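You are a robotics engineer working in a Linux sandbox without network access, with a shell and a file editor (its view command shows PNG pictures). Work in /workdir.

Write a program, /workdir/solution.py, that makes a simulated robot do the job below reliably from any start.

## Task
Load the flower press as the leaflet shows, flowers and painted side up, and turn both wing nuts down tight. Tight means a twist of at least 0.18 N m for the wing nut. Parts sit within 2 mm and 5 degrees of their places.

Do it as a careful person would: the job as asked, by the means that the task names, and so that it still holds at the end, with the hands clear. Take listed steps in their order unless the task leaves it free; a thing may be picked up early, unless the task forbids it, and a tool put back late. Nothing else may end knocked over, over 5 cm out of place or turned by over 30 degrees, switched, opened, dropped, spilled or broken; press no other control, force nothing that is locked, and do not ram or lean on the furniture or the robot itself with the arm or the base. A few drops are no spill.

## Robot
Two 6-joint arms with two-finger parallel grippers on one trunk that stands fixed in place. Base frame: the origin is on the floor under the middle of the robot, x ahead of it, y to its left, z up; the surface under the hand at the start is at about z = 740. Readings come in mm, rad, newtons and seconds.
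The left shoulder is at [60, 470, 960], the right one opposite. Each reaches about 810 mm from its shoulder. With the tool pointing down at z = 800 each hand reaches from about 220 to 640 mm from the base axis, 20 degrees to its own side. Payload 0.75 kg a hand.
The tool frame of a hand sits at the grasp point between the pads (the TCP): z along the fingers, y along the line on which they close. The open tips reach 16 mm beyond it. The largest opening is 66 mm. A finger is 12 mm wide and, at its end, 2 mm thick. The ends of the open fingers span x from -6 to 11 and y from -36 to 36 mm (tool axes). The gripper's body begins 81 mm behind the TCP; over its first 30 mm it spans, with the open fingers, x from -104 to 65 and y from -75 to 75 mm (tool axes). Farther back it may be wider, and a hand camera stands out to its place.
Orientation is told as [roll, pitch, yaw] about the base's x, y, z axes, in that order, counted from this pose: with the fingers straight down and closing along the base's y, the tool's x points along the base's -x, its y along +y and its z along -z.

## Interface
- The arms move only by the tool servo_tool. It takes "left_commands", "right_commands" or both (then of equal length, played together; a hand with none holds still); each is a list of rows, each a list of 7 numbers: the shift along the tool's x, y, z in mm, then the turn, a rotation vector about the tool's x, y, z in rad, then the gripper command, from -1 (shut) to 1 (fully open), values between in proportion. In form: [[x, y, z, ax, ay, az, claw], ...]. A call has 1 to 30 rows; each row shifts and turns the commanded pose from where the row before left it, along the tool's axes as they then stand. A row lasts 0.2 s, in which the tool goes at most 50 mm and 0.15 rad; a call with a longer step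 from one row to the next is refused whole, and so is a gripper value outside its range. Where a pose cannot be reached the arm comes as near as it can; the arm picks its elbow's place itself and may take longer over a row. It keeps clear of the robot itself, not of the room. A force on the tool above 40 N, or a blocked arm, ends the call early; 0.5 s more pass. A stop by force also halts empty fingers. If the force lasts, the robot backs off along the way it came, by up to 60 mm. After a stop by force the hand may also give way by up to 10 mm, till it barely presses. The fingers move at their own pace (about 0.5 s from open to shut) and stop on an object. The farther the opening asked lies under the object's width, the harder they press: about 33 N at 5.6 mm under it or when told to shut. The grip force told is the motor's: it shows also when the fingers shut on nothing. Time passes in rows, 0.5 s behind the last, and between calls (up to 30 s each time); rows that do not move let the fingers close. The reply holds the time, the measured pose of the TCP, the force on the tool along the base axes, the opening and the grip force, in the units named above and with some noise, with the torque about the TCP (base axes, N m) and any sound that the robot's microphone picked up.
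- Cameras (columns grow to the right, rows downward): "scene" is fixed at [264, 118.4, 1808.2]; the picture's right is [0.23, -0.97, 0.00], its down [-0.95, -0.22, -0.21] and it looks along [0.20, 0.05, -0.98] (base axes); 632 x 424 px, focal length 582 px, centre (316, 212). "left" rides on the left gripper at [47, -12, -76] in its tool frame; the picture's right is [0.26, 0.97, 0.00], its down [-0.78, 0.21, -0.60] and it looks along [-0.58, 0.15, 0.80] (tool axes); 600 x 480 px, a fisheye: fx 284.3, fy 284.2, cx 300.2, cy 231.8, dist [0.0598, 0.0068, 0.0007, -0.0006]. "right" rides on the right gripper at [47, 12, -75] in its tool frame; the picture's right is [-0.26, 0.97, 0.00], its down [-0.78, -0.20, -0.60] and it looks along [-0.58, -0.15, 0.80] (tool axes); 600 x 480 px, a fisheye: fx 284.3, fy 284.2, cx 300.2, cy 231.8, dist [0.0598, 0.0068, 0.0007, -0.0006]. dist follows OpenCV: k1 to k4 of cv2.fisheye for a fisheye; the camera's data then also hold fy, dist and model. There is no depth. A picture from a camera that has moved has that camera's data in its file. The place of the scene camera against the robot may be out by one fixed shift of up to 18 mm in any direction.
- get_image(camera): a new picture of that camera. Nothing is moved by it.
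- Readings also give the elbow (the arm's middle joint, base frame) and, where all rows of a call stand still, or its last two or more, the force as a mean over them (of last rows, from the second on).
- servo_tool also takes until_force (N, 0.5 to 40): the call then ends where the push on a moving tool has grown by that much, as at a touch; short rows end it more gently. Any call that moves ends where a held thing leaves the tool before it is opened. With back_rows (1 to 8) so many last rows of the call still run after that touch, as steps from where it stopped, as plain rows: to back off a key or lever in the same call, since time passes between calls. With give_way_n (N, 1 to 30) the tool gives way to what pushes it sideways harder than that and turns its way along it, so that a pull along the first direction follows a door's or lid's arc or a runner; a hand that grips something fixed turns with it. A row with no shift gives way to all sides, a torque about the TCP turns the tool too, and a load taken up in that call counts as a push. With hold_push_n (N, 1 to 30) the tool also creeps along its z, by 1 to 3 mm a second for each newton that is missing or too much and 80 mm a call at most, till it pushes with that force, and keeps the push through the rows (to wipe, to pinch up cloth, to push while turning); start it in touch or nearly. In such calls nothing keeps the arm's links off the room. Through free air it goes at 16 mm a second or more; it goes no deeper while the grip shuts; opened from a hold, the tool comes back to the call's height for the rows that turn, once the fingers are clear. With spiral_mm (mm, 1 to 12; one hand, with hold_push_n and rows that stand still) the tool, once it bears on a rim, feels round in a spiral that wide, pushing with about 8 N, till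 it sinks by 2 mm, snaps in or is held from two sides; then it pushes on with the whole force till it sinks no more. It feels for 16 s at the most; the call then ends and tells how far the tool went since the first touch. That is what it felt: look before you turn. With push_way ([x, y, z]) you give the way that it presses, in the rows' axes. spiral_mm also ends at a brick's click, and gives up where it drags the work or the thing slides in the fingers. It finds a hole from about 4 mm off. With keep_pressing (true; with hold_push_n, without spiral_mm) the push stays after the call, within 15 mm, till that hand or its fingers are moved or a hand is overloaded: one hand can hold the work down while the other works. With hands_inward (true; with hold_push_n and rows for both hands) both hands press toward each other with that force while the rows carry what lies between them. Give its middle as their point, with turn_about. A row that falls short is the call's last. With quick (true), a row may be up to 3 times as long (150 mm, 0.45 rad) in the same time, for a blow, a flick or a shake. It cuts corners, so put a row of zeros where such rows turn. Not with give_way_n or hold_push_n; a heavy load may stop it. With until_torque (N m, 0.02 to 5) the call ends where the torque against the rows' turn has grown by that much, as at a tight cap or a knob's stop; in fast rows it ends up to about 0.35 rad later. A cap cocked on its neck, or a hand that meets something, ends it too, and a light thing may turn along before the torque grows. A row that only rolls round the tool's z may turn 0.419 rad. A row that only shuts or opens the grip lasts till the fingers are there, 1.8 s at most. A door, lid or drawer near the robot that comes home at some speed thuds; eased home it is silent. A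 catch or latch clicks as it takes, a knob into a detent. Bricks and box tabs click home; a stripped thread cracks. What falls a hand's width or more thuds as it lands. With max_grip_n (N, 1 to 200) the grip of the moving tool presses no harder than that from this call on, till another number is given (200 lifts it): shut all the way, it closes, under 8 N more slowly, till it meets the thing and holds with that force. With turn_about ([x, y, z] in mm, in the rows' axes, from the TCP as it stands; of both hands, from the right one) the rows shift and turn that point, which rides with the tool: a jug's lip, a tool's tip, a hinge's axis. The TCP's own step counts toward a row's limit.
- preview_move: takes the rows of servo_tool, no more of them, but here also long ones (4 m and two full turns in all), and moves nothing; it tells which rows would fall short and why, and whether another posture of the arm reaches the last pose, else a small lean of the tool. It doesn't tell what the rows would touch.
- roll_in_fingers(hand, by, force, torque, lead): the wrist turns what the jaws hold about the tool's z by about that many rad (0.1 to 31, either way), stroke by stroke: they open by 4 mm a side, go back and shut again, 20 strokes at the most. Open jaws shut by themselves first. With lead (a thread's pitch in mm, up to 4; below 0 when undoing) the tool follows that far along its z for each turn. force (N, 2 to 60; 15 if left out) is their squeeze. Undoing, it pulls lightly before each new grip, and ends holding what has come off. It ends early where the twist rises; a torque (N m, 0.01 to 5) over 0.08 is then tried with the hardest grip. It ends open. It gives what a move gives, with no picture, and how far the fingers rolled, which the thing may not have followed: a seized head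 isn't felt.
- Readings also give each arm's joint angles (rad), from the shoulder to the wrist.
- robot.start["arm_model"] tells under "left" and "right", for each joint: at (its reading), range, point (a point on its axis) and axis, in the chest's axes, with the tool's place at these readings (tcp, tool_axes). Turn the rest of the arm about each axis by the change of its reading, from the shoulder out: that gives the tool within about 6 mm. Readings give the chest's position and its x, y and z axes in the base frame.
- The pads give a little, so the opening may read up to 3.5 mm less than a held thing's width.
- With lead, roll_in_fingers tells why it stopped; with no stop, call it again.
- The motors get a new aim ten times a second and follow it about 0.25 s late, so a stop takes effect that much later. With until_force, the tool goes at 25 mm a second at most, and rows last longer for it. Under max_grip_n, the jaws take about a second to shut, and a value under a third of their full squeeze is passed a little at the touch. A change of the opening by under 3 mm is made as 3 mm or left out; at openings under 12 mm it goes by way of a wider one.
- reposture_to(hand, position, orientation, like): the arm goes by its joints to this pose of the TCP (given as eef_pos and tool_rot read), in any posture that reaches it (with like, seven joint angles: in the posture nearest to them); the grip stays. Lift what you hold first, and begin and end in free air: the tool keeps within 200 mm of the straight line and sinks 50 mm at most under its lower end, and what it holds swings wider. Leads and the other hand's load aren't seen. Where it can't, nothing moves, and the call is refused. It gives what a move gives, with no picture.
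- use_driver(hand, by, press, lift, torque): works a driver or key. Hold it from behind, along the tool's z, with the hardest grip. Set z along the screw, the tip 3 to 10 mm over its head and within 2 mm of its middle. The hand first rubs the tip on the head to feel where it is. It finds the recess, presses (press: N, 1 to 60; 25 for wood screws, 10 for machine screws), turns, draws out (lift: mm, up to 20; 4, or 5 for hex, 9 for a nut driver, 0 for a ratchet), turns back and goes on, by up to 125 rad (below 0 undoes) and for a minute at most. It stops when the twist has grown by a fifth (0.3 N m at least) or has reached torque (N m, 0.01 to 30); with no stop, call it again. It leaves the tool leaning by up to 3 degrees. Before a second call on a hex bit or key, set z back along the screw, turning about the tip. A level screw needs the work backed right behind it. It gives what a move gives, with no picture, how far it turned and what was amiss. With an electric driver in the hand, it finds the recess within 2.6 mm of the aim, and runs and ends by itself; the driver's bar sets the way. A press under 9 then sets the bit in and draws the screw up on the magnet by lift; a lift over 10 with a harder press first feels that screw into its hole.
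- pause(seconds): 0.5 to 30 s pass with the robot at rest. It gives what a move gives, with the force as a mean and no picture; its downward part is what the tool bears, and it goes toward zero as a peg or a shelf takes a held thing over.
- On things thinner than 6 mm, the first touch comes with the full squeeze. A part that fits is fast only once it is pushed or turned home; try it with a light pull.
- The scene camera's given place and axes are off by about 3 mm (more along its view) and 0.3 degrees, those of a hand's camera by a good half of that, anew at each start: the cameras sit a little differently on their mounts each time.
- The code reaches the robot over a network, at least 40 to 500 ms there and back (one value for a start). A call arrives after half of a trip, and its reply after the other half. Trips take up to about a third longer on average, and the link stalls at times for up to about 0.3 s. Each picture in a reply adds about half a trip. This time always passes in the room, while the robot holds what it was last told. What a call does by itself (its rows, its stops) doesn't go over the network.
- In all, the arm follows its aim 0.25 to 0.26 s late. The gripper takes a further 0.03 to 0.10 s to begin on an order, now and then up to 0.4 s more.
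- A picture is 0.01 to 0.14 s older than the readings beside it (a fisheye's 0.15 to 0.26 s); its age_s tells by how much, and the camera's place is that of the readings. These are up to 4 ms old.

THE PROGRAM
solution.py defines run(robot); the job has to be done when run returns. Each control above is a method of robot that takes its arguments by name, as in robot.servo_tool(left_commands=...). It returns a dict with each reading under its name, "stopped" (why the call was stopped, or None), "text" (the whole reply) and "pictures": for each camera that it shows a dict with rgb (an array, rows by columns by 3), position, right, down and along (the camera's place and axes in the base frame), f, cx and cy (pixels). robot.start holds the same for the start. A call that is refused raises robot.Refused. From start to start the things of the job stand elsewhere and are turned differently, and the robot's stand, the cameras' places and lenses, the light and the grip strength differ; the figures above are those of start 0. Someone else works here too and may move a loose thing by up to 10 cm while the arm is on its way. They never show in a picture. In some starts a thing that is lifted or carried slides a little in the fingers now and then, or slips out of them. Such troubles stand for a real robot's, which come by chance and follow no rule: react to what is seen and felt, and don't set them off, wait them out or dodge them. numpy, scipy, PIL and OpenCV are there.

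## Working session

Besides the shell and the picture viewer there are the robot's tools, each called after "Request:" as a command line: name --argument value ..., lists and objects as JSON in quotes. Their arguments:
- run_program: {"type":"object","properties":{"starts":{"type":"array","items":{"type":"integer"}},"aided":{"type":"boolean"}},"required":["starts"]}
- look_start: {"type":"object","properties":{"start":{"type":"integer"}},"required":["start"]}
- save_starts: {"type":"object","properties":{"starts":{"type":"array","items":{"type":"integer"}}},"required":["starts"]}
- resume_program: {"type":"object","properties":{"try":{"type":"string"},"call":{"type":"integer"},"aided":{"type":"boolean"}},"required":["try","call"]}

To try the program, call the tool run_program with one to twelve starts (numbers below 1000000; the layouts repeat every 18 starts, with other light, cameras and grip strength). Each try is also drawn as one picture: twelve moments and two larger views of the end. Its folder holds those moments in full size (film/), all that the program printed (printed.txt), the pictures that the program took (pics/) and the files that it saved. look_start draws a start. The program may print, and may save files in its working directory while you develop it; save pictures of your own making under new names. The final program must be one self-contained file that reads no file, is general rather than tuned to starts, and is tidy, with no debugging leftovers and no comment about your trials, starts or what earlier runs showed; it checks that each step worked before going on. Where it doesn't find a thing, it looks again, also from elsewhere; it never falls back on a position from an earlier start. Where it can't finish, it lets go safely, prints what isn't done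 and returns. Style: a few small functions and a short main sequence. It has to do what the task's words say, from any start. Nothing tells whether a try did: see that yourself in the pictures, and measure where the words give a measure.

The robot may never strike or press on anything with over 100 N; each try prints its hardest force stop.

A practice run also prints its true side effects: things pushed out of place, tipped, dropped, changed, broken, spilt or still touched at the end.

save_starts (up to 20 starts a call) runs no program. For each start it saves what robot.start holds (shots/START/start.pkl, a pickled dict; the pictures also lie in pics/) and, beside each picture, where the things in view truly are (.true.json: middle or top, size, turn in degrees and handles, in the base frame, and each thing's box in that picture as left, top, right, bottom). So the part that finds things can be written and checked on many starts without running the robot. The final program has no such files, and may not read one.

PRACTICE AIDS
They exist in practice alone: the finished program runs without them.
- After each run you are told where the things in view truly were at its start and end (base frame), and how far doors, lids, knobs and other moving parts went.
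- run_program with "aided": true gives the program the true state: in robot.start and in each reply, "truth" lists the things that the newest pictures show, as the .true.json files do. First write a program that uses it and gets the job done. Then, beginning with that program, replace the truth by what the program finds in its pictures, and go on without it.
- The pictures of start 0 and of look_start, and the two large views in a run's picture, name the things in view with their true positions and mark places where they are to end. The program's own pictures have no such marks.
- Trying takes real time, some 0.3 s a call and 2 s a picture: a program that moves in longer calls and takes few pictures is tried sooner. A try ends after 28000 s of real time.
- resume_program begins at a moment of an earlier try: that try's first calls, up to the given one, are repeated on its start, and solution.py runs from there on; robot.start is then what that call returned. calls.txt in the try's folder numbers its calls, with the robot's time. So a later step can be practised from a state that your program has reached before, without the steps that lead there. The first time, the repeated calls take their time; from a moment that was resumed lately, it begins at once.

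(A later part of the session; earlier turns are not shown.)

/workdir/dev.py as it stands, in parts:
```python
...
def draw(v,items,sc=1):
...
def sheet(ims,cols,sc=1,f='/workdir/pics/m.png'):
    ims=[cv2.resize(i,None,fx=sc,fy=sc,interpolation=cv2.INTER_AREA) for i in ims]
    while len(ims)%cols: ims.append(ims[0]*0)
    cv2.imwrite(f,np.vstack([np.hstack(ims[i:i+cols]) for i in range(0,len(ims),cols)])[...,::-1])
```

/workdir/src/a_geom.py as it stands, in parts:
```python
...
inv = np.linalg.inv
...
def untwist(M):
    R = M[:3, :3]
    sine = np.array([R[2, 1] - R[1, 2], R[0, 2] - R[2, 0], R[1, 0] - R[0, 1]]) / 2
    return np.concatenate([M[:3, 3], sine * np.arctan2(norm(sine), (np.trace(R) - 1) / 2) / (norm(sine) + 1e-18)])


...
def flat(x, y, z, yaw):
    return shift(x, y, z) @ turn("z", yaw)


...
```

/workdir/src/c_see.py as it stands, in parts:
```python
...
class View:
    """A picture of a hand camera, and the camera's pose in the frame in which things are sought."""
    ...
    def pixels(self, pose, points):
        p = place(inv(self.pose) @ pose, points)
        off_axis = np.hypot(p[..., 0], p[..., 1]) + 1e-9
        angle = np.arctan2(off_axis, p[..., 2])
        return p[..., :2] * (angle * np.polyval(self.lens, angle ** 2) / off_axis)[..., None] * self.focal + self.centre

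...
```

```bash
cd /workdir && cat src/c_see.py src/d_find.py
```

```text
# ---------------------------------------------------------------- pictures

class View:
    """A picture of a hand camera, and the camera's pose in the frame in which things are sought."""

    def __init__(self, picture, side, joints, opening):
        self.side, self.joints, self.pose = side, joints, MOUNT[side]
        self.focal, self.centre = np.array([picture["f"], picture["fy"]]), np.array([picture["cx"], picture["cy"]])
        self.lens = np.r_[picture["dist"][::-1], 1]
        self.clear = self.free_of_fingers(picture["rgb"].shape[:2], opening)
        rgb = cv2.GaussianBlur(picture["rgb"].astype(np.float32), (0, 0), .6) + 2
        r, g, b = cv2.split(rgb)
        table = (g > .97 * r) & (g > 1.1 * b) & (g > 50) & (self.clear > 0)
        self.rgb = rgb / np.median(rgb[table] if table.any() else rgb.reshape(-1, 3), 0)
        r, g, b = cv2.split(self.rgb)
        self.contrast = cv2.merge([200 * (r - g), 130 * (r / 2 + g / 2 - b), 25 * (r + g + b)])

    def free_of_fingers(self, shape, opening):
        rows, columns = np.indices(shape)
        clear = (np.hypot(columns - self.centre[0], rows - self.centre[1]) < 340) & (rows < 410)
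        clear = clear.astype(np.uint8)
        share = np.linspace(0, 1, 6)[:, None, None, None]
        hull = (FINGER[:, None] * share + FINGER * (1 - share)).reshape(-1, 3) + (0, opening / 2, 0)
        for sign in (1, -1):
            cv2.fillConvexPoly(clear, cv2.convexHull(self.pixels(np.eye(4), hull * (1, sign, 1)).astype(np.int32)), 0)
        return cv2.erode(clear, np.ones((11, 11), np.uint8)).astype(np.float32)

    def pixels(self, pose, points):
        p = place(inv(self.pose) @ pose, points)
        off_axis = np.hypot(p[..., 0], p[..., 1]) + 1e-9
        angle = np.arctan2(off_axis, p[..., 2])
        return p[..., :2] * (angle * np.polyval(self.lens, angle ** 2) / off_axis)[..., None] * self.focal + self.centre

    def colours(self, pose, points):
        """For a 2-D array of points: tint (red and blue, against the table's), brightness and whether seen."""
        pixels = self.pixels(pose, points)
        rgb = sample(self.rgb, pixels) + 1e-3
        return np.log(rgb[..., ::2] / rgb[..., 1:2]), rgb[..., 1], sample(self.clear, pixels) > .99


def grid(half_x, half_y, step):
    x, y = np.meshgrid(np.arange(-half_x, half_x + step / 2, step), np.arange(-half_y, half_y + step / 2, step))
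    return np.dstack([x, y, 0 * x])


def sample(image, pixels):
    return cv2.remap(image, pixels.astype(np.float32), None, cv2.INTER_LINEAR)


def ring(centre, radius, count):
    """Outline of a level circle: rows of point, tangent and weight."""
    a = np.linspace(0, 2 * np.pi, count, endpoint=False)
    return np.c_[centre + radius * np.c_[np.cos(a), np.sin(a), 0 * a], -np.sin(a), np.cos(a), 0 * a, 1 + 0 * a]


def line(start, end, count, weight=1.):
    way = np.subtract(end, start, dtype=float)
    return np.c_[start + np.outer((np.arange(count) + .5) / count, way), np.tile([*way / norm(way), weight], (count, 1))]


def slab(eye, half_x, half_y, thickness):
    """Outline of a slab whose top is at z = 0; where a side shows, its less distinct foot."""
    corners = np.array([(1, -1), (1, 1), (-1, 1), (-1, -1), (1, -1)]) * (half_x, half_y)
    sides = []
    for a, b in zip(corners, corners[1:]):
        shows = (eye[:2] - (a + b) / 2) @ (a + b) > 0
        z = -thickness * shows
        sides.append(line((*a, z), (*b, z), int(norm(b - a) / 3), .2 if shows else 1))
    return np.vstack(sides)


def plate_outline(thickness):
    return lambda eye: np.vstack([slab(eye, 85, 27, thickness)] + [ring((x, 0, 0), 3.7, 20) for x in BOLTS])


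def bolt_outline(eye, x, foot):
    """Outline of the part of a bolt above the height foot, with the top of the base at z = 0."""
    away = np.array([x - eye[0], -eye[1], 0])
    sine = min(3 / norm(away), 1)
    away /= norm(away)
    flanks = [(x, 0, 0) + 3 * (side * np.sqrt(1 - sine ** 2) * np.cross((0, 0, 1), away) - sine * away) for side in (1, -1)]
    tip = ring((x, 0, BOLT_LENGTH - .5), 3, 16)
    return np.vstack([line(p + (0, 0, foot + 3), p + (0, 0, BOLT_LENGTH - 2), int((BOLT_LENGTH - foot) / 1.5)) for p in flanks]
                     + [tip[(tip[:, :3] - (x, 0, 0)) @ away > 0]])


def base_outline(eye):
    return np.vstack([slab(eye, 85, 27, 12)] + [bolt_outline(eye, x, 0) for x in BOLTS])


def washer_outline(eye):
    return np.vstack([ring(0, 9, 36), ring(0, 3.5, 12) * (1, 1, 1, 1, 1, 1, .3)])


def nut_outline(eye):
    """Rim of the wings and foot of the hub: z is the nut's axis, from its foot, and y runs along the wings."""
    face = 1.2 * np.sign(eye[0])
    return np.vstack([line((face, side * a[0], a[1]), (face, side * b[0], b[1]), 4)
                      for side in (1, -1) for a, b in zip(WING, WING[1:])])


OUTLINES = {kind: plate_outline(thickness) for kind, thickness in THICKNESS.items()}
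OUTLINES.update(base=base_outline, washer=washer_outline, nut=nut_outline)


def trace(view, pose, outline, radius):
    """Finds the edge across each point of an outline, within so many pixels."""
    rows = outline((inv(pose) @ view.pose)[:3, 3])
    pixels = view.pixels(pose, rows[:, :3])
    along = view.pixels(pose, rows[:, :3] + .1 * rows[:, 3:6]) - pixels
    along /= norm(along, axis=1, keepdims=True) + 1e-12
    across = along[:, ::-1] * (-1, 1)
    steps = np.arange(-radius - 1, radius + 1.1, .5)
    spots = pixels[:, None] + across[:, None] * steps[:, None]
    profile = sum(sample(view.contrast, spots + k * along[:, None]) for k in (-1, 0, 1)) / 3
    slope = norm(profile[:, 2:] - profile[:, :-2], axis=2)
    best = np.argmax(slope[:, 1:-1] * np.exp(-.5 * (steps[2:-2] / radius) ** 2), 1)
    a, b, c = (slope[np.arange(len(rows)), best + k] for k in range(3))
    offset = steps[2 + best] + .5 * np.clip(.5 * (a - c) / np.minimum(a - 2 * b + c, -1e-6), -1, 1)
    seen = sample(view.clear, spots).min(1) > .99
    return rows[seen, :3], (pixels + across * offset[:, None])[seen], across[seen], (rows[:, 6] * (b > 4))[seen]


def fit(views, guess, outline, slack, radii=(12, 8, 5, 3, 2, 2)):
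    """Moves a pose until its outline lies on the pictures' edges; slack is how far off the guess may be.

    Gives the pose, its information matrix and the share of the visible outline that was matched.
    """
    pose, prior = guess, np.diag(1 / np.square(slack))
    for radius in radii:
        traces = [trace(view, pose, outline, radius) for view in views]
        weights = np.concatenate([t[3] for t in traces])

        def misses(M):
            return np.concatenate([((view.pixels(M, points) - edge) * across).sum(1)
                                   for view, (points, edge, across, _) in zip(views, traces)])

        slopes = np.stack([misses(pose @ twist(1e-4 * e)) for e in np.eye(6)], 1)
        slopes = (slopes - misses(pose)[:, None]) / 1e-4
        for _ in range(3):
            miss = misses(pose)
            pull = slopes.T * weights / (1 + (miss / (.2 * radius)) ** 2) * (2 / radius) ** 2
            information = pull @ slopes
            pose = pose @ twist(-np.linalg.solve(information + prior, pull @ miss + prior @ untwist(inv(guess) @ pose)))
    matched = np.sum((abs(misses(pose)) < .8) & (weights > 0))
    return pose, information, matched / (len(weights) + 10)


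# ---------------------------------------------------------------- finding things

class Thing:
    """A part of the press: its kind, its pose and the information matrix of that pose."""

    def __init__(self, kind, pose, information):
        self.kind, self.pose, self.information = kind, pose, information


def spot_shapes(mask, seen, step, inner, outer, span, least):
    """Places and turns at which a map's mask fills one shape and is empty in a rim around it, best first."""
    size = int(norm(outer, axis=1).max() / step) + 1
    angles = np.arange(0, span, span / 30) if span > 1 else [0]
    scores = []
    for angle in angles:
        kernels = np.zeros((2, 2 * size + 1, 2 * size + 1), np.float32)
        for kernel, corners in zip(kernels, (inner, outer)):
            corners = corners @ turn("z", angle)[:2, :2].T / step + size
            cv2.fillPoly(kernel, [np.round(corners * 16).astype(np.int32)], 1, shift=4)
        kernels[1] -= cv2.dilate(kernels[0], np.ones((5, 5), np.uint8))
        filled, spilt = (cv2.filter2D(np.where(seen, mask, unknown).astype(np.float32), -1, kernel / kernel.sum())
                         for kernel, unknown in zip(kernels, (.6, .3)))
        scores.append(filled - spilt)
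    best, which = np.max(scores, 0), np.argmax(scores, 0)
    peaks = np.argwhere((best > least) & (best == cv2.dilate(best, np.ones((size | 1, size | 1), np.uint8))))
    return [(tuple(p), angles[which[tuple(p)]]) for p in sorted(peaks, key=lambda p: -best[tuple(p)])]


def box(half_x, half_y):
    return np.array([(1., 1), (-1, 1), (-1, -1), (1, -1)]) * (half_x, half_y)


def kind_of_plate(view, pose):
    """Tells a plate by the colour of its margin, its flowers and its bolts or holes; None if it is no plate."""
    points = grid(81, 23, 1)
    tint, light, seen = view.colours(pose, points)
    x, y = abs(points[..., 0]), abs(points[..., 1])
    if seen.mean() < .65:
        return None
    margin = seen & (y > 19)
    red, blue = ground = np.median(tint[margin], 0)
    flowers = tint[seen & (x < 55) & (y < 16) & (norm(tint - ground, axis=2) > .25)]
    stems, _, stems_seen = view.colours(pose, [[(b, 0, z) for z in range(10, 46, 2)] for b in BOLTS])
    metal = (norm(stems - METAL, axis=2) < .17) & stems_seen
    holes = [light[seen & (np.hypot(points[..., 0] - b, y) < 2.5)] for b in BOLTS]
    holes = [np.median(hole) < .82 * np.median(light[margin]) for hole in holes if len(hole) > 15]
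    plain = len(flowers) < 300
    if plain and red > .3 and blue < 0 and metal.sum() > max(.6 * stems_seen.sum(), 10):
        return "base"
    if not holes or not all(holes):
        return None
    if plain:
        return "pad" if red > .3 and blue < 0 else None
    if blue > 0:
        return "fern" if red > .25 else "daisy"
    return "violet" if np.median(flowers[:, 1]) > .4 else "board"


def table_map(view, height, step):
    """The table below a view as a map: its points, their tint, and which of them are well seen."""
    span = min(1.7 * (view.pose[2, 3] - TABLE), 450)
    points = grid(span, span, step) + (*view.pose[:2, 3], height)
    tint, _, seen = view.colours(np.eye(4), points)
    seen &= (norm(points - view.pose[:3, 3], axis=2) < 2 * (view.pose[2, 3] - TABLE)) & (points[..., 0] > 190) & (abs(points[..., 1]) < 760)
    x, y, width, height = cv2.boundingRect(seen.astype(np.uint8))
    part = np.s_[max(y - 20, 0):y + height + 20, max(x - 20, 0):x + width + 20]
    return points[part], tint[part], seen[part]


def find_plates(view):
    points, tint, seen = table_map(view, TABLE + 16, 2.5)
    plates = []
    for at, yaw in spot_shapes(norm(tint, axis=2) > .2, seen, 2.5, box(82, 24), box(96, 38), np.pi, .42):
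        pose = fit([view], flat(*points[at], yaw), OUTLINES["pad"], LOOSE)[0]
        kind = kind_of_plate(view, pose)
        if kind:
            pose, information, matched = fit([view], pose, OUTLINES[kind], LOOSE, (5, 3, 2, 2))
            if matched > .7 and all(norm(pose[:3, 3] - other.pose[:3, 3]) > 30 for other in plates):
                plates.append(Thing(kind, pose, information))
    return plates


def find_washers(view):
    """Washers on their rests, with the y axis along the rest."""
    points, tint, seen = table_map(view, TABLE + 16, 1.25)
    washers = []
    for at, _ in spot_shapes(norm(tint - METAL, axis=2) < .18, seen, 1.25, ring(0, 8, 12)[:, :2], ring(0, 15, 12)[:, :2], .1, .5):
        pose, information, matched = fit([view], shift(*points[at]), washer_outline, LEVEL, (4, 3, 2))
        turns = np.radians(np.arange(0, 360, 5))
        scores = []
        for yaw in turns:
            rest = grid(28, 47, 2)
            wood, _, shown = view.colours(pose @ turn("z", yaw) @ shift(0, 22, -10), rest)
            inside = (abs(rest[..., 0]) < 20) & (abs(rest[..., 1]) < 39)
            scores.append(np.mean(((wood[..., 0] > .3) == inside) & shown))
        if matched > .55 and max(scores) > .65:
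            washers.append(Thing("washer", pose @ turn("z", turns[np.argmax(scores)]), information))
    return washers


def find_nuts(view):
    """Wing nuts that lie on their side."""
    points, tint, seen = table_map(view, TABLE + 7, 1.25)
    grey = (norm(tint - METAL, axis=2) < .2) & (norm(tint, axis=2) > .17)
    half = np.vstack([(0, 0), WING, (0, 8)])
    shape = np.vstack([half, half[::-1] * (-1, 1)])[:, ::-1] - (9, 0)
    nuts = []
    for at, yaw in spot_shapes(grey, seen, 1.25, shape, box(16, 24), 2 * np.pi, .55):
        guess = flat(*points[at], yaw) @ shift(x=-9) @ turn("y", np.pi / 2)
        pose, information, matched = fit([view], guess, nut_outline, (.3, 5, 5, .3, .01, .01), (4, 3, 2))
        around = view.colours(shift(*pose[:3, 3] + 9 * pose[:3, 2]), ring(0, 22, 40)[None, :, :3])[0]
        wings = view.colours(pose, [[(0, y, z) for y in (-13, -11, 11, 13) for z in (8, 10, 12, 14)]])[0]
        if matched > .5 and np.mean(norm(around, axis=2) < .17) > .6 and norm(np.median(wings[0], 0) - METAL) < .17:
            nuts.append(Thing("nut", pose, information))
    return nuts
```

```bash
cd /workdir && cat src/f_survey.py exp/e8.py exp/dbg.py dev.py build.sh tab.py; ls runs/010_start0 runs/010_start0/*/ | head -60; cat runs/010_start0/notes.txt | cut -c1-260
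```

```text
# ---------------------------------------------------------------- the survey

def hand(x, y, z, yaw=0., tilt=0.):
    """Tool pose; yaw is where its camera looks, and a negative tilt points the fingers that way too."""
    return flat(x, y, z, yaw) @ DOWN @ turn("y", tilt)


def bearing(arm, point):
    return np.arctan2(*(point[:2] - SHOULDER[arm.side][:2])[::-1])


class Job:
    """Both arms, and what is known of the table."""

    def __init__(self, robot):
        rig = Rig(robot)
        self.arms = [Arm(rig, "left"), Arm(rig, "right")]
        self.things, self.busy = [], list(self.arms)

    def use(self, arm):
        """Parks the other arm at its side of the table."""
        for other in self.busy:
            if other is not arm:
                rise(other, 880)
                other.move(hand(330, 470 * other.sign, 980))
        self.busy = [arm]
        return arm

    def all(self, kind):
        return [thing for thing in self.things if thing.kind == kind]


def rise(arm, height):
    here = arm.pose()
    if here[2, 3] < height - 10:
        top = next(M for back in np.arange(0, 200, 10)
                   for M in [flat(0, 0, height - here[2, 3], 0) @ shift(*-back * flat(0, 0, 0, bearing(arm, here[:3, 3]))[:3, 0]) @ here]
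                   if inverse(arm.side, M)[2] > BEND + .3)
        arm.move(top, straight=True)


def sweep(job, arm):
    """Yields views of the arm's half of the table, from the middle outward."""
    job.use(arm).grip(10)
    for y, tilt in ((120, -.35), (110, 0), (230, 0), (350, 0), (470, 0), (590, 0), (700, 0)):
        arm.move(hand(420, y * arm.sign, 1020, -arm.sign * np.pi / 2, tilt))
        yield arm.look()


def circle(job, arm, point):
    """Yields near views of a point, with the hand turned and tilted in many ways."""
    job.use(arm)
    for yaw, tilt, distance in ((-1.5, 0, 110), (-.8, -.4, 130), (0, -.1, 110), (.8, .3, 140), (1.5, -.3, 110), (2.4, .5, 90)):
        for back in np.linspace(0, .5, 11):
            aim = point + back * (SHOULDER[arm.side] - point) * (1, 1, 0)
            M = hand(*aim, bearing(arm, point) + arm.sign * yaw, tilt) @ shift(z=-distance)
            if reachable(arm.side, M):
                arm.move(M)
                yield arm.look()
                break


def list_things(views):
    """Merges what the views show; of each thing, the place from its most telling view."""
    groups = []
    for view in views:
        for thing in find_plates(view) + find_washers(view) + find_nuts(view):
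            same = [g for g in groups if g[0].kind == thing.kind and norm(g[0].pose[:2, 3] - thing.pose[:2, 3]) < 25]
            (same[0] if same else groups.append([]) or groups[-1]).append(thing)
    groups.sort(key=lambda group: -sum(np.trace(thing.information[:3, :3]) for thing in group))
    note("groups", [(g[0].kind, len(g), g[0].pose[:2, 3].round()) for g in groups])
    return [max(group, key=lambda thing: np.trace(thing.information[:3, :3])) for group in groups]


def survey(job):
    """Calibrates both arms on the plates and lists the things on the table."""
    overview = []
    for arm in job.arms:
        near = []
        for view in sweep(job, arm):
            overview.append((arm, view))
            for plate in find_plates(view):
                arm.remember(view, plate)
                if plate.kind not in ("base", "board") and (plate.pose[1, 3] - 80) * arm.sign > 0:
                    near.append(plate.pose[:3, 3])
        for view in circle(job, arm, np.mean(near, 0)):
            for plate in find_plates(view):
                arm.remember(view, plate)
        calibrate([arm])
    calibrate(job.arms)
    job.things = list_things([arm.posed(view) for arm, view in overview])


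def grasp(point, flip, tilt, depth):
    return shift(*point) @ turn("z", flip) @ DOWN @ turn("y", tilt) @ shift(z=-depth)

def plan(job, thing, goal, z, depth):
    for tilt in np.radians(np.arange(0, -46, -5)):
      for dx in (20, 32):
        for arm in job.arms:
            for flip in (0, np.pi):
                G = turn("z", flip) @ grasp((-dx, 0, z), 0, tilt, depth)
                M = thing.pose @ G
                if all(reachable(arm.side, N) for N in (M, M @ shift(z=-90), shift(z=40) @ M)) and abs(inverse(arm.side,M)[5])<2:
                    return arm, G

def pick(job, arm, thing, G, force):
    job.use(arm).grip(66)
    arm.move(thing.pose @ G @ shift(z=-90))
    for back,radii in ((35,(16,12,8,5,3,2,2)),(0,(6,3,2,2))):
        v=arm.look()
        thing.pose, _, m = fit([v], thing.pose, OUTLINES[thing.kind], (20,20,3,.03,.03,.2),radii)
        note('refit',thing.pose[:3,3],m)
        arm.settle(thing.pose @ G @ shift(z=-back), 2, straight=True, pace=.5)
    note('at grasp',untwist(inv(thing.pose@G)@arm.pose()))
    note('width',arm.grip(0, force),arm.read('grip_force'))
    arm.move(shift(z=50) @ arm.pose(), straight=True, pace=.5)
    return inhand(arm,thing,inv(G))

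def inhand(arm,thing,held,v=None):
    v=v or arm.look();P=v.pose;v.pose=arm.mount
    h,_,m=fit([v],held,OUTLINES[thing.kind],(5,5,5,.1,.1,.1));v.pose=P
    note('in hand',untwist(inv(held)@h)*[1,1,1,1e3,1e3,1e3],round(m,2));return h

def body(robot):
    job = Job(robot)
    survey(job)
    base = job.all("base")[0]
    spot = flat(255, 10, TABLE + 12, -np.pi / 2)
    arm, G = plan(job, base, spot, -3, 11)
    held = pick(job, arm, base, G, 25)
    rise(arm, 860)
    goal = next(g for g in (spot, spot @ turn("z", np.pi)) if (g @ inv(held))[1, 0] * arm.sign > 0)
    arm.move(shift(z=100) @ goal @ inv(held)); arm.settle(shift(z=10) @ goal @ inv(held), 2, straight=True)
    arm.move(shift(z=-1) @ goal @ inv(held), straight=True, pace=.3); arm.grip(66)
    arm.move(arm.pose() @ shift(z=-90), straight=True)
    arm = job.use(job.arms[0]); arm.grip(66)
    views=[]
    for M in (hand(265,10,870,0),hand(255,30,850,-np.pi/2),hand(215,30,850,-np.pi/2),hand(295,30,850,-np.pi/2),hand(255,60,850,-np.pi/2,-.3)):
        arm.move(M); v=arm.look(); views.append(v)
        p,H,m=fit([v],spot,base_outline,LOOSE,(20,14,8,5,3,2,2)); note('base',p[:3,3],heading(p),m); spot=flat(*p[:2,3],TABLE+12,heading(p))
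        arm.remember(v,Thing('base',p,H))
    calibrate(job.arms)
    views=[arm.posed(v) for v in views]
    for v in views: p=fit([v],spot,base_outline,LOOSE,(5,3,2,2))[0];note('base',untwist(inv(spot)@p)*[1,1,1,1e3,1e3,1e3])
    spot=fit(views,spot,base_outline,(5,5,2,.003,.003,.1),(5,3,2,2))[0];note('spot',spot[:3,3],heading(spot))
    pad=min(job.all('pad'),key=lambda t:norm(t.pose[:2,3]-SHOULDER['left'][:2]))
    arm,G=plan(job,pad,spot,-2,10)
    held=pick(job,arm,pad,G,8); rise(arm,870)
    if (spot@inv(held))[1,0]<0: held=held@turn('z',np.pi)
    rng=np.random.default_rng(1)
    for off in [(0,0),(1,0),(0,1),(-1.5,0),(0,-1.5),(2.2,0),(0,2.2),(0,0)]:
        arm.move(spot@shift(0,-50,90)@inv(held)); v=arm.look(); held=inhand(arm,pad,held,v)
        p,_,m=fit([v],spot,base_outline,(5,5,.5,.003,.003,.1),(8,5,3,2,2));note('base moved',untwist(inv(spot)@p)*[1,1,1,1e3,1e3,1e3],m); spot=p
        contact=inverse('left',spot@shift(*off,54)@inv(held));lift=np.eye(6)[1]*.008
        arm.move(forward('left',contact-3*lift)); arm.settle(forward('left',contact-lift),.9,pace=.3)
        q=arm.joints()+arm.offsets;q[1]=contact[1]
        e=untwist(inv(spot)@forward('left',q)@held)
        note('TRIAL',off,'near',(e[:2]+[0,-70*e[5]]),'far',(e[:2]+[0,70*e[5]]),'z',e[2]-54,'tilt',e[3:5]*1e3)
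        record('trial',arm.pose(),held,spot)
        arm.look()
        q=arm.joints();a=arm.aim.copy();a[1]=q[1]+sag(q)[1]+BAND[1]
        arm.send([a+np.eye(6)[1]*.03*t for t in np.linspace(0,1,10)]+[a+np.eye(6)[1]*.03]*2)
        v=arm.look();h=inhand(arm,pad,held,v)
        note('  after dip',untwist(inv(spot)@arm.pose()@h)*[1,1,1,1e3,1e3,1e3]-[0,0,54,0,0,0],arm.read('contact_force'))
        if off==(0,0) and len([l for l in LOG if l[0]=='trial'])>1: break
        arm.move(shift(z=25)@arm.pose(),straight=True,pace=.3)
    arm.move(spot@shift(0,0,14)@inv(h),straight=True,pace=.25);arm.look();arm.grip(66)
    arm.move(arm.pose()@shift(z=-90),straight=True);arm.look()

def run(robot):
    try: body(robot)
    finally: dump()


import pickle
LOG = []
def record(*a): LOG.append(a)
def note(*a):
    LOG.append(("note", *a))
    with open("notes.txt", "a") as f: print(*a, file=f)
def dump(): pickle.dump(LOG, open("log.pkl", "wb"))
np.set_printoptions(precision=2, suppress=True, linewidth=200)
import pickle,glob,time,sys
for f in('a_geom','a0_const','c_see','d_find'): exec(open(f'/workdir/src/{f}.py').read())
from tab import truth
np.set_printoptions(precision=2,suppress=True,linewidth=200)
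NAMES={'cardboard pad':'pad','daisy blotter':'daisy','violet blotter':'violet','fern blotter':'fern','painted board':'board','press base':'base','washer':'washer','wing nut':'nut'}
def pics(run,s):
    for e in pickle.load(open(f'/workdir/runs/{run}_start{s}/log.pkl','rb')):
        if e[0]=='pic':
            v=View(e[3],e[1],e[4],66);v.pose=forward(e[1],e[4])@MOUNT[e[1]];v.tag,v.raw=e[2],e[3]['rgb'];yield v
def draw(v,items,sc=1):
    im=v.raw.copy();im[v.clear<1]=im[v.clear<1]//2+np.array([60,0,60],np.uint8)
    im=cv2.resize(im,None,fx=sc,fy=sc,interpolation=cv2.INTER_CUBIC)
    for name,pose,ol in items:
        uv=v.pixels(pose,ol((inv(pose)@v.pose)[:3,3])[:,:3])
        for u in uv:
            if np.all(abs(u)<3000): cv2.circle(im,tuple(np.round(((u+.5)*sc-.5)*16).astype(int)),10,(255,0,0),-1,cv2.LINE_AA,4)
        if name: cv2.putText(im,name,tuple((uv.mean(0)*sc).astype(int)),0,.5,(255,255,0),2)
    return im
def sheet(ims,cols,sc=1,f='/workdir/pics/m.png'):
    ims=[cv2.resize(i,None,fx=sc,fy=sc,interpolation=cv2.INTER_AREA) for i in ims]
    while len(ims)%cols: ims.append(ims[0]*0)
    cv2.imwrite(f,np.vstack([np.hstack(ims[i:i+cols]) for i in range(0,len(ims),cols)])[...,::-1])
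#!/bin/sh
cd /workdir; cat src/a_geom.py src/a0_const.py src/c_see.py src/d_find.py src/e_arm.py src/f_survey.py exp/dbg.py "$@" > solution.py
import json,pickle,numpy as np
def truth(s):
    out=[]
    for c in ('scene','left','right'):
        for t in json.load(open(f'shots/{s}/pics/000_{c}.true.json'))['things']:
            if not any(o['name']==t['name'] and np.allclose(o['centre'],t['centre']) for o in out): out.append(t)
    return out
if __name__=='__main__':
  for s in range(18):
    d=pickle.load(open(f'shots/{s}/start.pkl','rb'))
    print('==',s,d['left_eef_pos'],d['right_eef_pos'],d['chest position'],d['pictures']['scene']['position'],d['pictures']['scene']['f'], d['arm_model']['left']['point'][1], d['arm_model']['right']['point'][1])
    for t in sorted(truth(s),key=lambda t:t['name']):
        print('  ',t['name'],t['centre'],t['yaw'],t['tilt'],t['foot_top_z'], {k:v for k,v in t.items() if k not in('name','centre','yaw','tilt','foot_top_z','box')})
runs/010_start0:
calls.txt
film
film.png
log.pkl
notes.txt
pics
printed.txt
solution.py

runs/010_start0/film/:
00_0s.png
01_16s.png
02_35s.png
03_59s.png
04_76s.png
05_95s.png
06_142s.png
07_168s.png
08_202s.png
09_238s.png
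10_279s.png
11_324s.png

runs/010_start0/pics/:
000_left.json
000_left.png
000_right.json
000_right.png
000_scene.json
000_scene.png
005_left.json
005_left.png
008_left.json
008_left.png
011_left.json
011_left.png
013_left.json
013_left.png
016_left.json
016_left.png
018_left.json
018_left.png
021_left.json
021_left.png
023_left.json
023_left.png
026_left.json
026_left.png
028_left.json
028_left.png
031_left.json
031_left.png
033_left.json
033_left.png
036_left.json
036_left.png
043_right.json
043_right.png
045_right.json
calibrated 23 7 [-0.1  0.6 -1.   0.3 -0.3  0.3 -0.6 -0.2 -0.7  0.7 -1.  -0.6] [1.48 2.06 4.68]
calibrated 12 3 [-0.3 -0.2  0.2  0.6 -0.1  0.3  1.3 -0.1  0.6 -0.6  0.  -0.2] [1.49 2.94 5.4 ]
calibrated 35 8 [-0.4  0.6 -1.   0.3 -0.3  0.3 -0.6 -0.2 -0.7  0.7 -1.  -0.6 -0.7 -0.2  0.2  0.6 -0.1  0.3  1.3 -0.1  0.6 -0.6 -0.  -0.2] [1.49 2.15 5.41]
groups [('base', 3, array([590., 162.])), ('daisy', 3, array([529., -87.])), ('pad', 2, array([455., 402.])), ('pad', 2, array([ 529., -170.])), ('nut', 5, array([303.,  -1.])), ('violet', 2, array([443., 571.])), ('fern', 2, array([529.,  -1.])), ('washer', 5
refit [587.27 162.62 751.89] 0.9313725490196079
refit [586.82 163.09 752.13] 0.9033333333333333
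at grasp [-0.75 -0.45 -1.46  0.    0.   -0.  ]
width 53.4 22.3
in hand [-0.57  0.18 -4.19 -9.48  0.46  3.42] 0.88
base [254.98   7.59 750.25] -1.5585714646564524 0.5784313725490197
base [255.44   8.83 749.84] -1.5639867629925719 0.8431372549019608
base [256.18   8.47 750.34] -1.5631103610355228 0.559322033898305
base [255.42   8.28 750.52] -1.564246643063741 0.8273381294964028
base [255.43   8.08 750.08] -1.5640109511716997 0.7875816993464052
calibrated 40 9 [-0.3  0.1 -0.5  0.3 -0.4  0.3 -0.3 -0.5 -0.3  0.8 -1.4 -1.  -0.7 -0.1  0.1  0.6 -0.1  0.2  1.3 -0.1  0.6 -0.6  0.  -0.2] [1.72 3.32 7.78]
base [-0.19 -0.51 -0.89  0.94 12.49  5.69]
base [-1.08  0.17 -1.29  7.4   0.04  0.89]
base [-0.76  0.36 -0.43 -3.77  3.7  -0.1 ]
base [-0.44  0.16 -0.5  -3.35 -0.18  0.55]
base [-0.39  0.13 -1.12  4.84 -6.58  0.63]
spot [255.54   8.74 751.07] -1.5626106956325643
refit [447.94 486.8  758.03] 0.9090909090909091
refit [448.07 486.99 758.05] 0.9076923076923077
at grasp [ 1.76 -0.49 -0.24 -0.    0.   -0.  ]
width 53.4 7.4
in hand [ 1.47  0.38 -2.13  1.5  60.21  0.68] 0.87
stopped left None dth: 10.1
right_grip_force: 0.1
right_joint angles: [0.012, -0.25, 0.0, 2.112, -0.021, 1.279, -0.019]
right_elbow: [43.0, -469.9, 1265.0]
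left joints allow a turn about the tool's z of: [2.618, -3.316]
chest position: [0.1, -0.0, 960.0]
chest axes: [[1.0, 0.0, 0.0], [0.0, 1.0, 0.0], [0.0, 0.0, 1.0]]
in hand [-0.06 -0.04  0.15 -9.39 -0.29 -0.91] 0.93
base moved [-2.7  -4.44 -0.   -0.43 -0.25  6.07] 0.14685314685314685
TRIAL (0, 0) near [0.32 0.29] far [0.32 0.4 ] z 0.27622838063521726 tilt [-0.65 -1.72]
in hand [-0.   -0.03  0.05  5.1  -0.65  0.25] 0.85
  after dip [ 0.04  0.38 -0.72  5.12  2.06  2.89] [-1.3, 3.8, 13.4]
in hand [-0.08 -0.04  0.32 19.21 -6.43  1.33] 0.89
base moved [ -0.66   3.27   0.34   0.63  -0.95 -24.5 ] 0.17437722419928825
TRIAL (1, 0) near [1.78 0.18] far [ 1.78 -0.26] z 1.5801530587794588 tilt [-1.87  0.63]
in hand [  -0.04   -0.01    2.6   -10.17 -100.52   -2.24] 0.84
  after dip [  0.6   -0.38  -7.17 -17.13 -88.07  -0.35] [-0.4, 1.7, 4.2]
in hand [  -0.13   -0.02    2.49   -9.08 -103.76   -2.04] 0.89
base moved [ 1.03  1.11 -0.15  0.66  1.13 18.23] 0.1950354609929078
TRIAL (0, 1) near [0.66 0.72] far [0.66 1.23] z 0.07036341316046446 tilt [-0.03 -2.92]
in hand [ 0.19  0.03  0.29 -1.99 -4.3  -0.02] 0.83
  after dip [ -2.5   -0.61 -11.82 -10.22  14.77   2.28] [-3.0, 8.9, 2.3]
in hand [ 0.01  0.01  0.27  0.68 -7.11  0.07] 0.89
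base moved [-2.47 -0.65 -0.11  0.77  0.66 -0.71] 0.24199288256227758
TRIAL (-1.5, 0) near [-0.74  0.28] far [-0.74  0.45] z 0.6022789482748934 tilt [ 1.9  -1.76]
in hand [ 0.17  0.02  0.38 -4.78 -8.12 -0.14] 0.87
  after dip [ -4.19  -1.11  -9.94 -10.2    7.23  -0.29] [2.7, -4.6, 5.0]
in hand [  0.03   0.02   0.39  -4.12 -11.77  -0.07] 0.9
base moved [ 0.53  0.51 -0.2  -0.73  0.4  19.96] 0.11702127659574468
TRIAL (0, -1.5) near [ 0.16 -1.65] far [ 0.16 -0.68] z -0.7799962016324216 tilt [ 2.04 -2.95]
in hand [ 0.05 -0.01  0.41 -0.86  0.52  0.45] 0.89
  after dip [ 0.13 -0.81 -0.62 -0.93  1.5   5.86] [-6.4, 13.1, 10.8]
in hand [-0.05  0.    0.61 -0.6  -1.9   0.62] 0.88
base moved [-0.06 -0.25 -0.19 -0.19  0.16 -2.27] 0.14487632508833923
TRIAL (2.2, 0) near [ 1.58 -0.21] far [ 1.58 -0.06] z -0.5299456171713217 tilt [-0.24  1.61]
in hand [-0.12 -0.06  1.15  3.36 -8.07  0.01] 0.85
  after dip [ 1.81  0.18 -0.4   0.84  0.92  1.63] [-3.6, 9.3, 12.6]
in hand [-0.2  -0.    1.21  1.13 -8.86 -0.38] 0.86
base moved [  0.16  -0.19  -0.29  -0.47   0.98 -10.41] 0.14487632508833923
TRIAL (0, 2.2) near [-0.28  1.67] far [-0.28  1.71] z -0.9786758592062128 tilt [-0.58 -0.81]
in hand [ 0.05  0.    0.07 -6.42  2.57 -0.28] 0.87
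  after dip [ 0.02  2.15  0.05 -6.14 -0.08  1.22] [-1.7, 7.6, 11.6]
in hand [ 0.    0.01  0.14 -6.22  2.06 -0.44] 0.9
base moved [-0.08  0.33 -0.21 -0.73  0.13  7.22] 0.1347517730496454
TRIAL (0, 0) near [ 0.36 -0.17] far [0.36 0.  ] z 0.3891847557371264 tilt [-0.4  -0.59]
in hand [-0.07 -0.03  0.88 -1.26 -3.59 -0.25] 0.86
  after dip [ 0.05  0.13 -0.07 -0.81 -0.42  1.08] [-5.1, 12.2, 12.1]
stopped left stopped in row 6 (left hand): the held thing left the tool; the commanded pose is now the measured one ight_elbow: [43.0, -469.9, 1265.0]
left joints allow a turn about the tool's z of: [2.618, -3.316]
chest position: [0.1, -0.0, 960.0]
chest axes: [[1.0, 0.0, 0.0], [0.0, 1.0, 0.0], [0.0, 0.0, 1.0]]
stopped in row 6 (left hand): the held thing left the tool; the commanded pose is now the measured one
```

```bash
cd /workdir && cat > a22.py <<'E'
from dev import *
def pics2(run,s):
    for e in pickle.load(open(f'/workdir/runs/{run}_start{s}/log.pkl','rb')):
        if e[0]=='pic':
            v=View(e[3],e[1],e[4],e[5]);v.pose=e[6];v.mount=e[7];v.raw=e[3]['rgb'];yield v
if __name__=='__main__':
    V=list(pics2('010',0));print(len(V))
    spot=flat(255.54,8.74,751.07,-1.5626)
    sheet([draw(v,[('',spot,base_outline)]) for v in V[32:44]],4,.7)
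E
python a22.py; grep -n "out of reach" -r runs/010_start0/calls.txt | head; sed -n 60,100p runs/010_start0/calls.txt | cut -c1-200
```

```text
63
60 134.0 s servo_tool
61 138.4 s servo_tool
62 138.5 s get_image
63 140.8 s servo_tool
64 142.4 s servo_tool
65 142.5 s get_image
66 144.5 s servo_tool
67 146.7 s servo_tool
68 148.9 s servo_tool
69 149.0 s get_image
70 150.9 s servo_tool
71 156.9 s servo_tool
72 159.1 s servo_tool
73 160.7 s servo_tool
74 162.4 s servo_tool
75 164.7 s servo_tool
76 166.7 s servo_tool
77 167.8 s servo_tool
78 172.4 s servo_tool
79 172.5 s get_image
80 177.2 s servo_tool
81 177.3 s get_image
82 179.2 s servo_tool
83 179.2 s get_image
84 181.3 s servo_tool
85 181.4 s get_image
86 183.7 s servo_tool
87 183.8 s get_image
88 185.5 s servo_tool
89 190.3 s servo_tool
90 190.4 s get_image
91 192.7 s servo_tool
92 192.7 s get_image
93 194.9 s servo_tool
94 197.5 s servo_tool
95 199.7 s servo_tool
96 199.7 s get_image
97 201.6 s servo_tool
98 206.2 s servo_tool
99 206.3 s get_image
100 208.1 s servo_tool
```

View /workdir/pics/m.png

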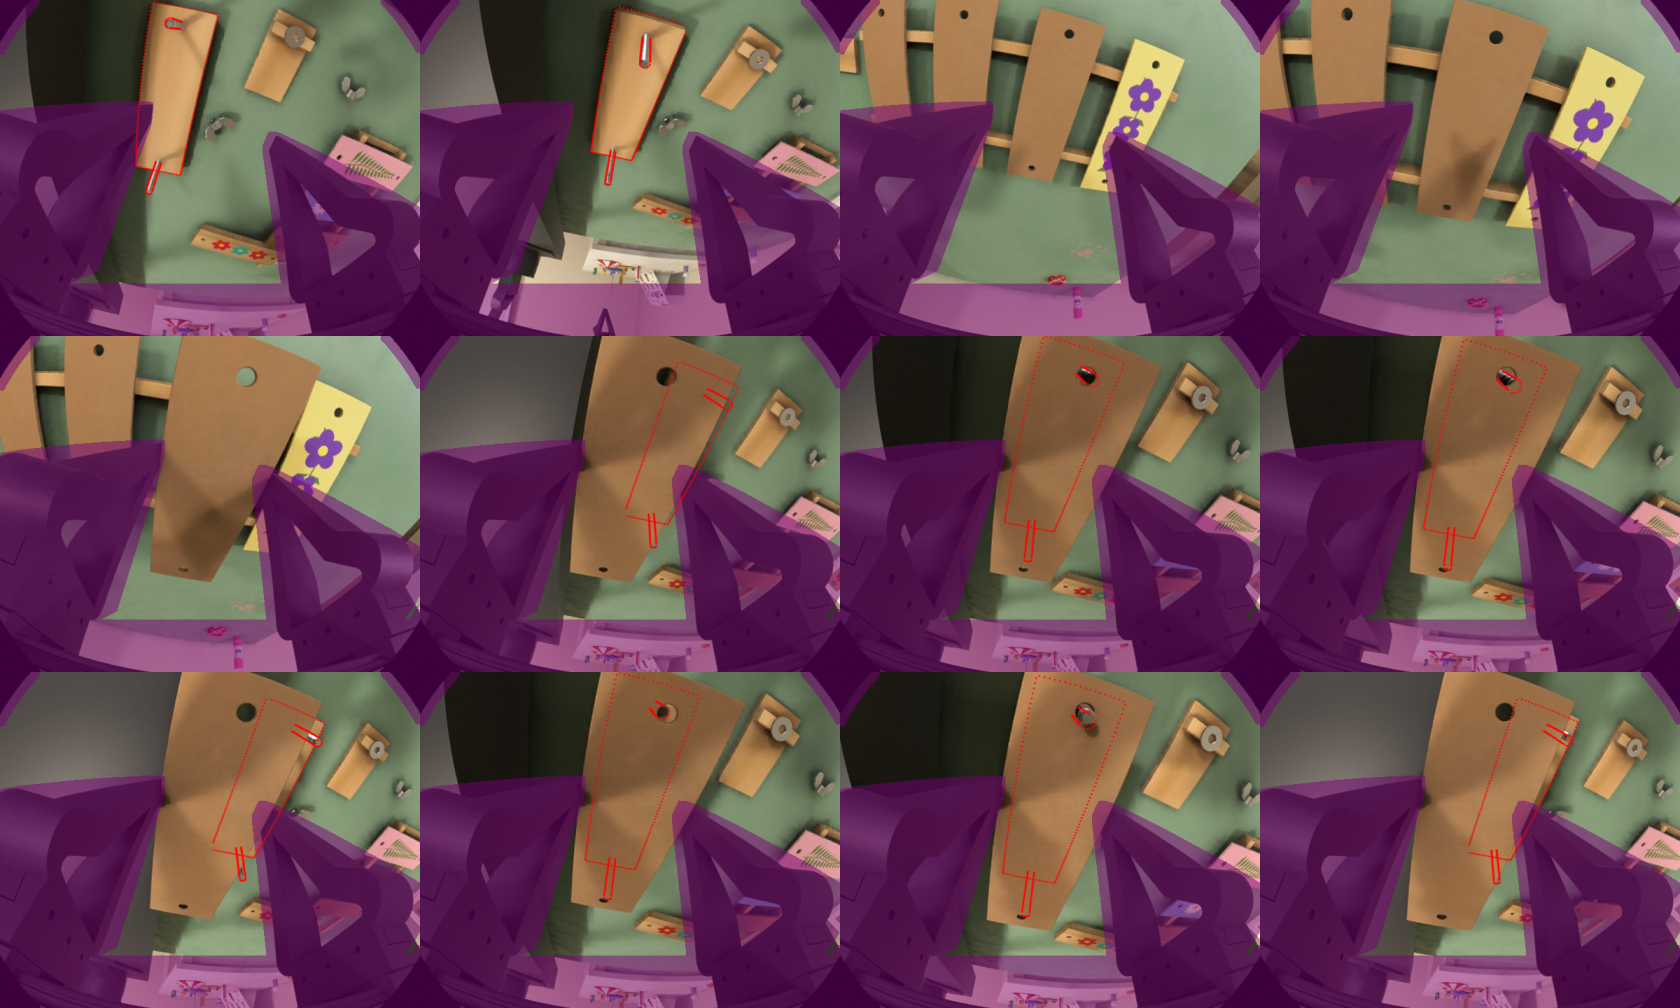

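```bash
cd /workdir && cat > a23.py <<'E'
from a22 import *
V=list(pics2('010',0))
L=pickle.load(open('runs/010_start0/log.pkl','rb'))
T=[e for e in L if e[0]=='trial']
spot=flat(255.54,8.74,751.07,-1.5626)
ims=[[],[]]
for k,t in enumerate(T):
    e=untwist(inv(spot)@t[1]@t[2]);print(k,'near',(e[:2]+[0,-70*e[5]]),'far',(e[:2]+[0,70*e[5]]),e[2]-54)
    for j in (0,1):
        v=V[38+3*k+j]
        c=V[38].pixels(T[0][1]@T[0][2],[(-70,0,0)])[0].astype(int)
        ims[j].append(cv2.resize(v.raw[c[1]-35:c[1]+35,c[0]-35:c[0]+35],None,fx=3,fy=3,interpolation=cv2.INTER_CUBIC))
sheet(ims[0]+ims[1],8)
for e in L:
    if e[0]=='move': pass
E
python a23.py; sed -n 1,60p runs/010_start10/notes.txt | cut -c1-150 | grep -v "^right_\|^chest" | head -30
```

```text
0 near [-0.94 -4.04] far [-0.94 -3.08] 5.371884948004343
1 near [-0.89  0.47] far [-0.89 -2.55] 4.611225035673854
2 near [-0.78  0.87] far [-0.78  1.35] 3.385224017607939
3 near [-4.32 -0.1 ] far [-4.32 -0.06] 4.798487988584512
4 near [-2.8  -2.85] far [-2.8   0.79] 3.3479603025136697
5 near [-1.5 -1.5] far [-1.5   1.01] 3.1913362083535546
6 near [-2.82  1.08] far [-2.82  2.01] 3.6792491687109745
7 near [-2.94 -1.2 ] far [-2.94  0.88] 2.361653459087627
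calibrated 20 5 [ 0.2  0.4 -0.3 -0.   0.8  0.6  0.5  0.3  1.1 -0.2 -1.2 -0.9] [1.38 2.27 3.95]
calibrated 13 3 [ 0.2  0.1 -0.2 -0.4  0.4 -0.   1.1 -1.3 -0.9  0.2 -0.4 -0.4] [1.   1.4  1.65]
calibrated 33 8 [ 0.1  0.4 -0.3 -0.   0.8  0.6  0.5  0.3  1.1 -0.2 -1.2 -0.9  0.1  0.1 -0.2 -0.4  0.4 -0.   1.1 -1.3 -0.9  0.2 -0.4 -0.4] [1.23 1.8  3
groups [('base', 2, array([537., 129.])), ('pad', 2, array([ 538., -215.])), ('pad', 2, array([512., 318.])), ('pad', 2, array([497., 402.])), ('daisy
refit [533.24 131.07 751.28] 0.8366013071895425
refit [533.4  131.14 751.28] 0.9087837837837838
at grasp [-0.89  1.19 -0.34 -0.01 -0.    0.  ]
width 53.4 22.4
in hand [ 0.68 -0.23 -0.58  0.85 -3.08 -4.52] 0.88
base [260.12   7.   758.72] -1.5779217465295436 0.695364238410596
base [260.34   7.99 759.14] -1.5870915877031337 0.7581699346405228
base [263.83   9.66 753.29] -1.6319229410895433 0.564625850340136
base [260.68  15.14 761.59] -1.5847079520321647 0.5823754789272031
base [260.58  14.19 759.34] -1.5872033502826228 0.48184818481848185
calibrated 38 9 [ 0.   0.4 -0.3 -0.   0.8  0.6  0.6  0.2  1.1 -0.2 -1.3 -1.   0.   0.1 -0.2 -0.4  0.4 -0.   1.1 -1.3 -0.9  0.2 -0.4 -0.4] [ 1.4   2.59
base [ -2.57   1.74  -0.35  34.69 -14.86 -40.63]
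base [ -1.21  -0.63   6.74 -15.08  18.84   2.57]
base [  3.18   2.06  -4.06  33.08 -67.94 -38.49]
base [ 0.64 -0.47  9.95 -0.71 79.96  0.49]
base [  1.11  -0.46   3.9  -24.42  31.14   3.73]
spot [260.21  12.61 755.45] -1.5900414114161956
refit [482.27 484.87 758.11] 0.8686868686868687
refit [481.53 484.99 757.8 ] 0.8776595744680851
at grasp [-0.12 -0.11  1.24 -0.    0.    0.  ]
width 53.4 7.8
in hand [ 0.02  0.57  0.9   2.6  -4.71  2.91] 0.89
in hand [-0.06 -0.19  0.15 -9.89 -1.62 -0.61] 0.89
base moved [  3.51   2.61  -0.21  -0.47   0.52 -35.45] 0.1978798586572438
TRIAL (0, 0) near [-0.   -0.23] far [-0.  0.] z 0.28661673754878336 tilt [0.66 1.67]
in hand [  0.2    0.16   1.99 -23.45  50.63   0.67] 0.86
```

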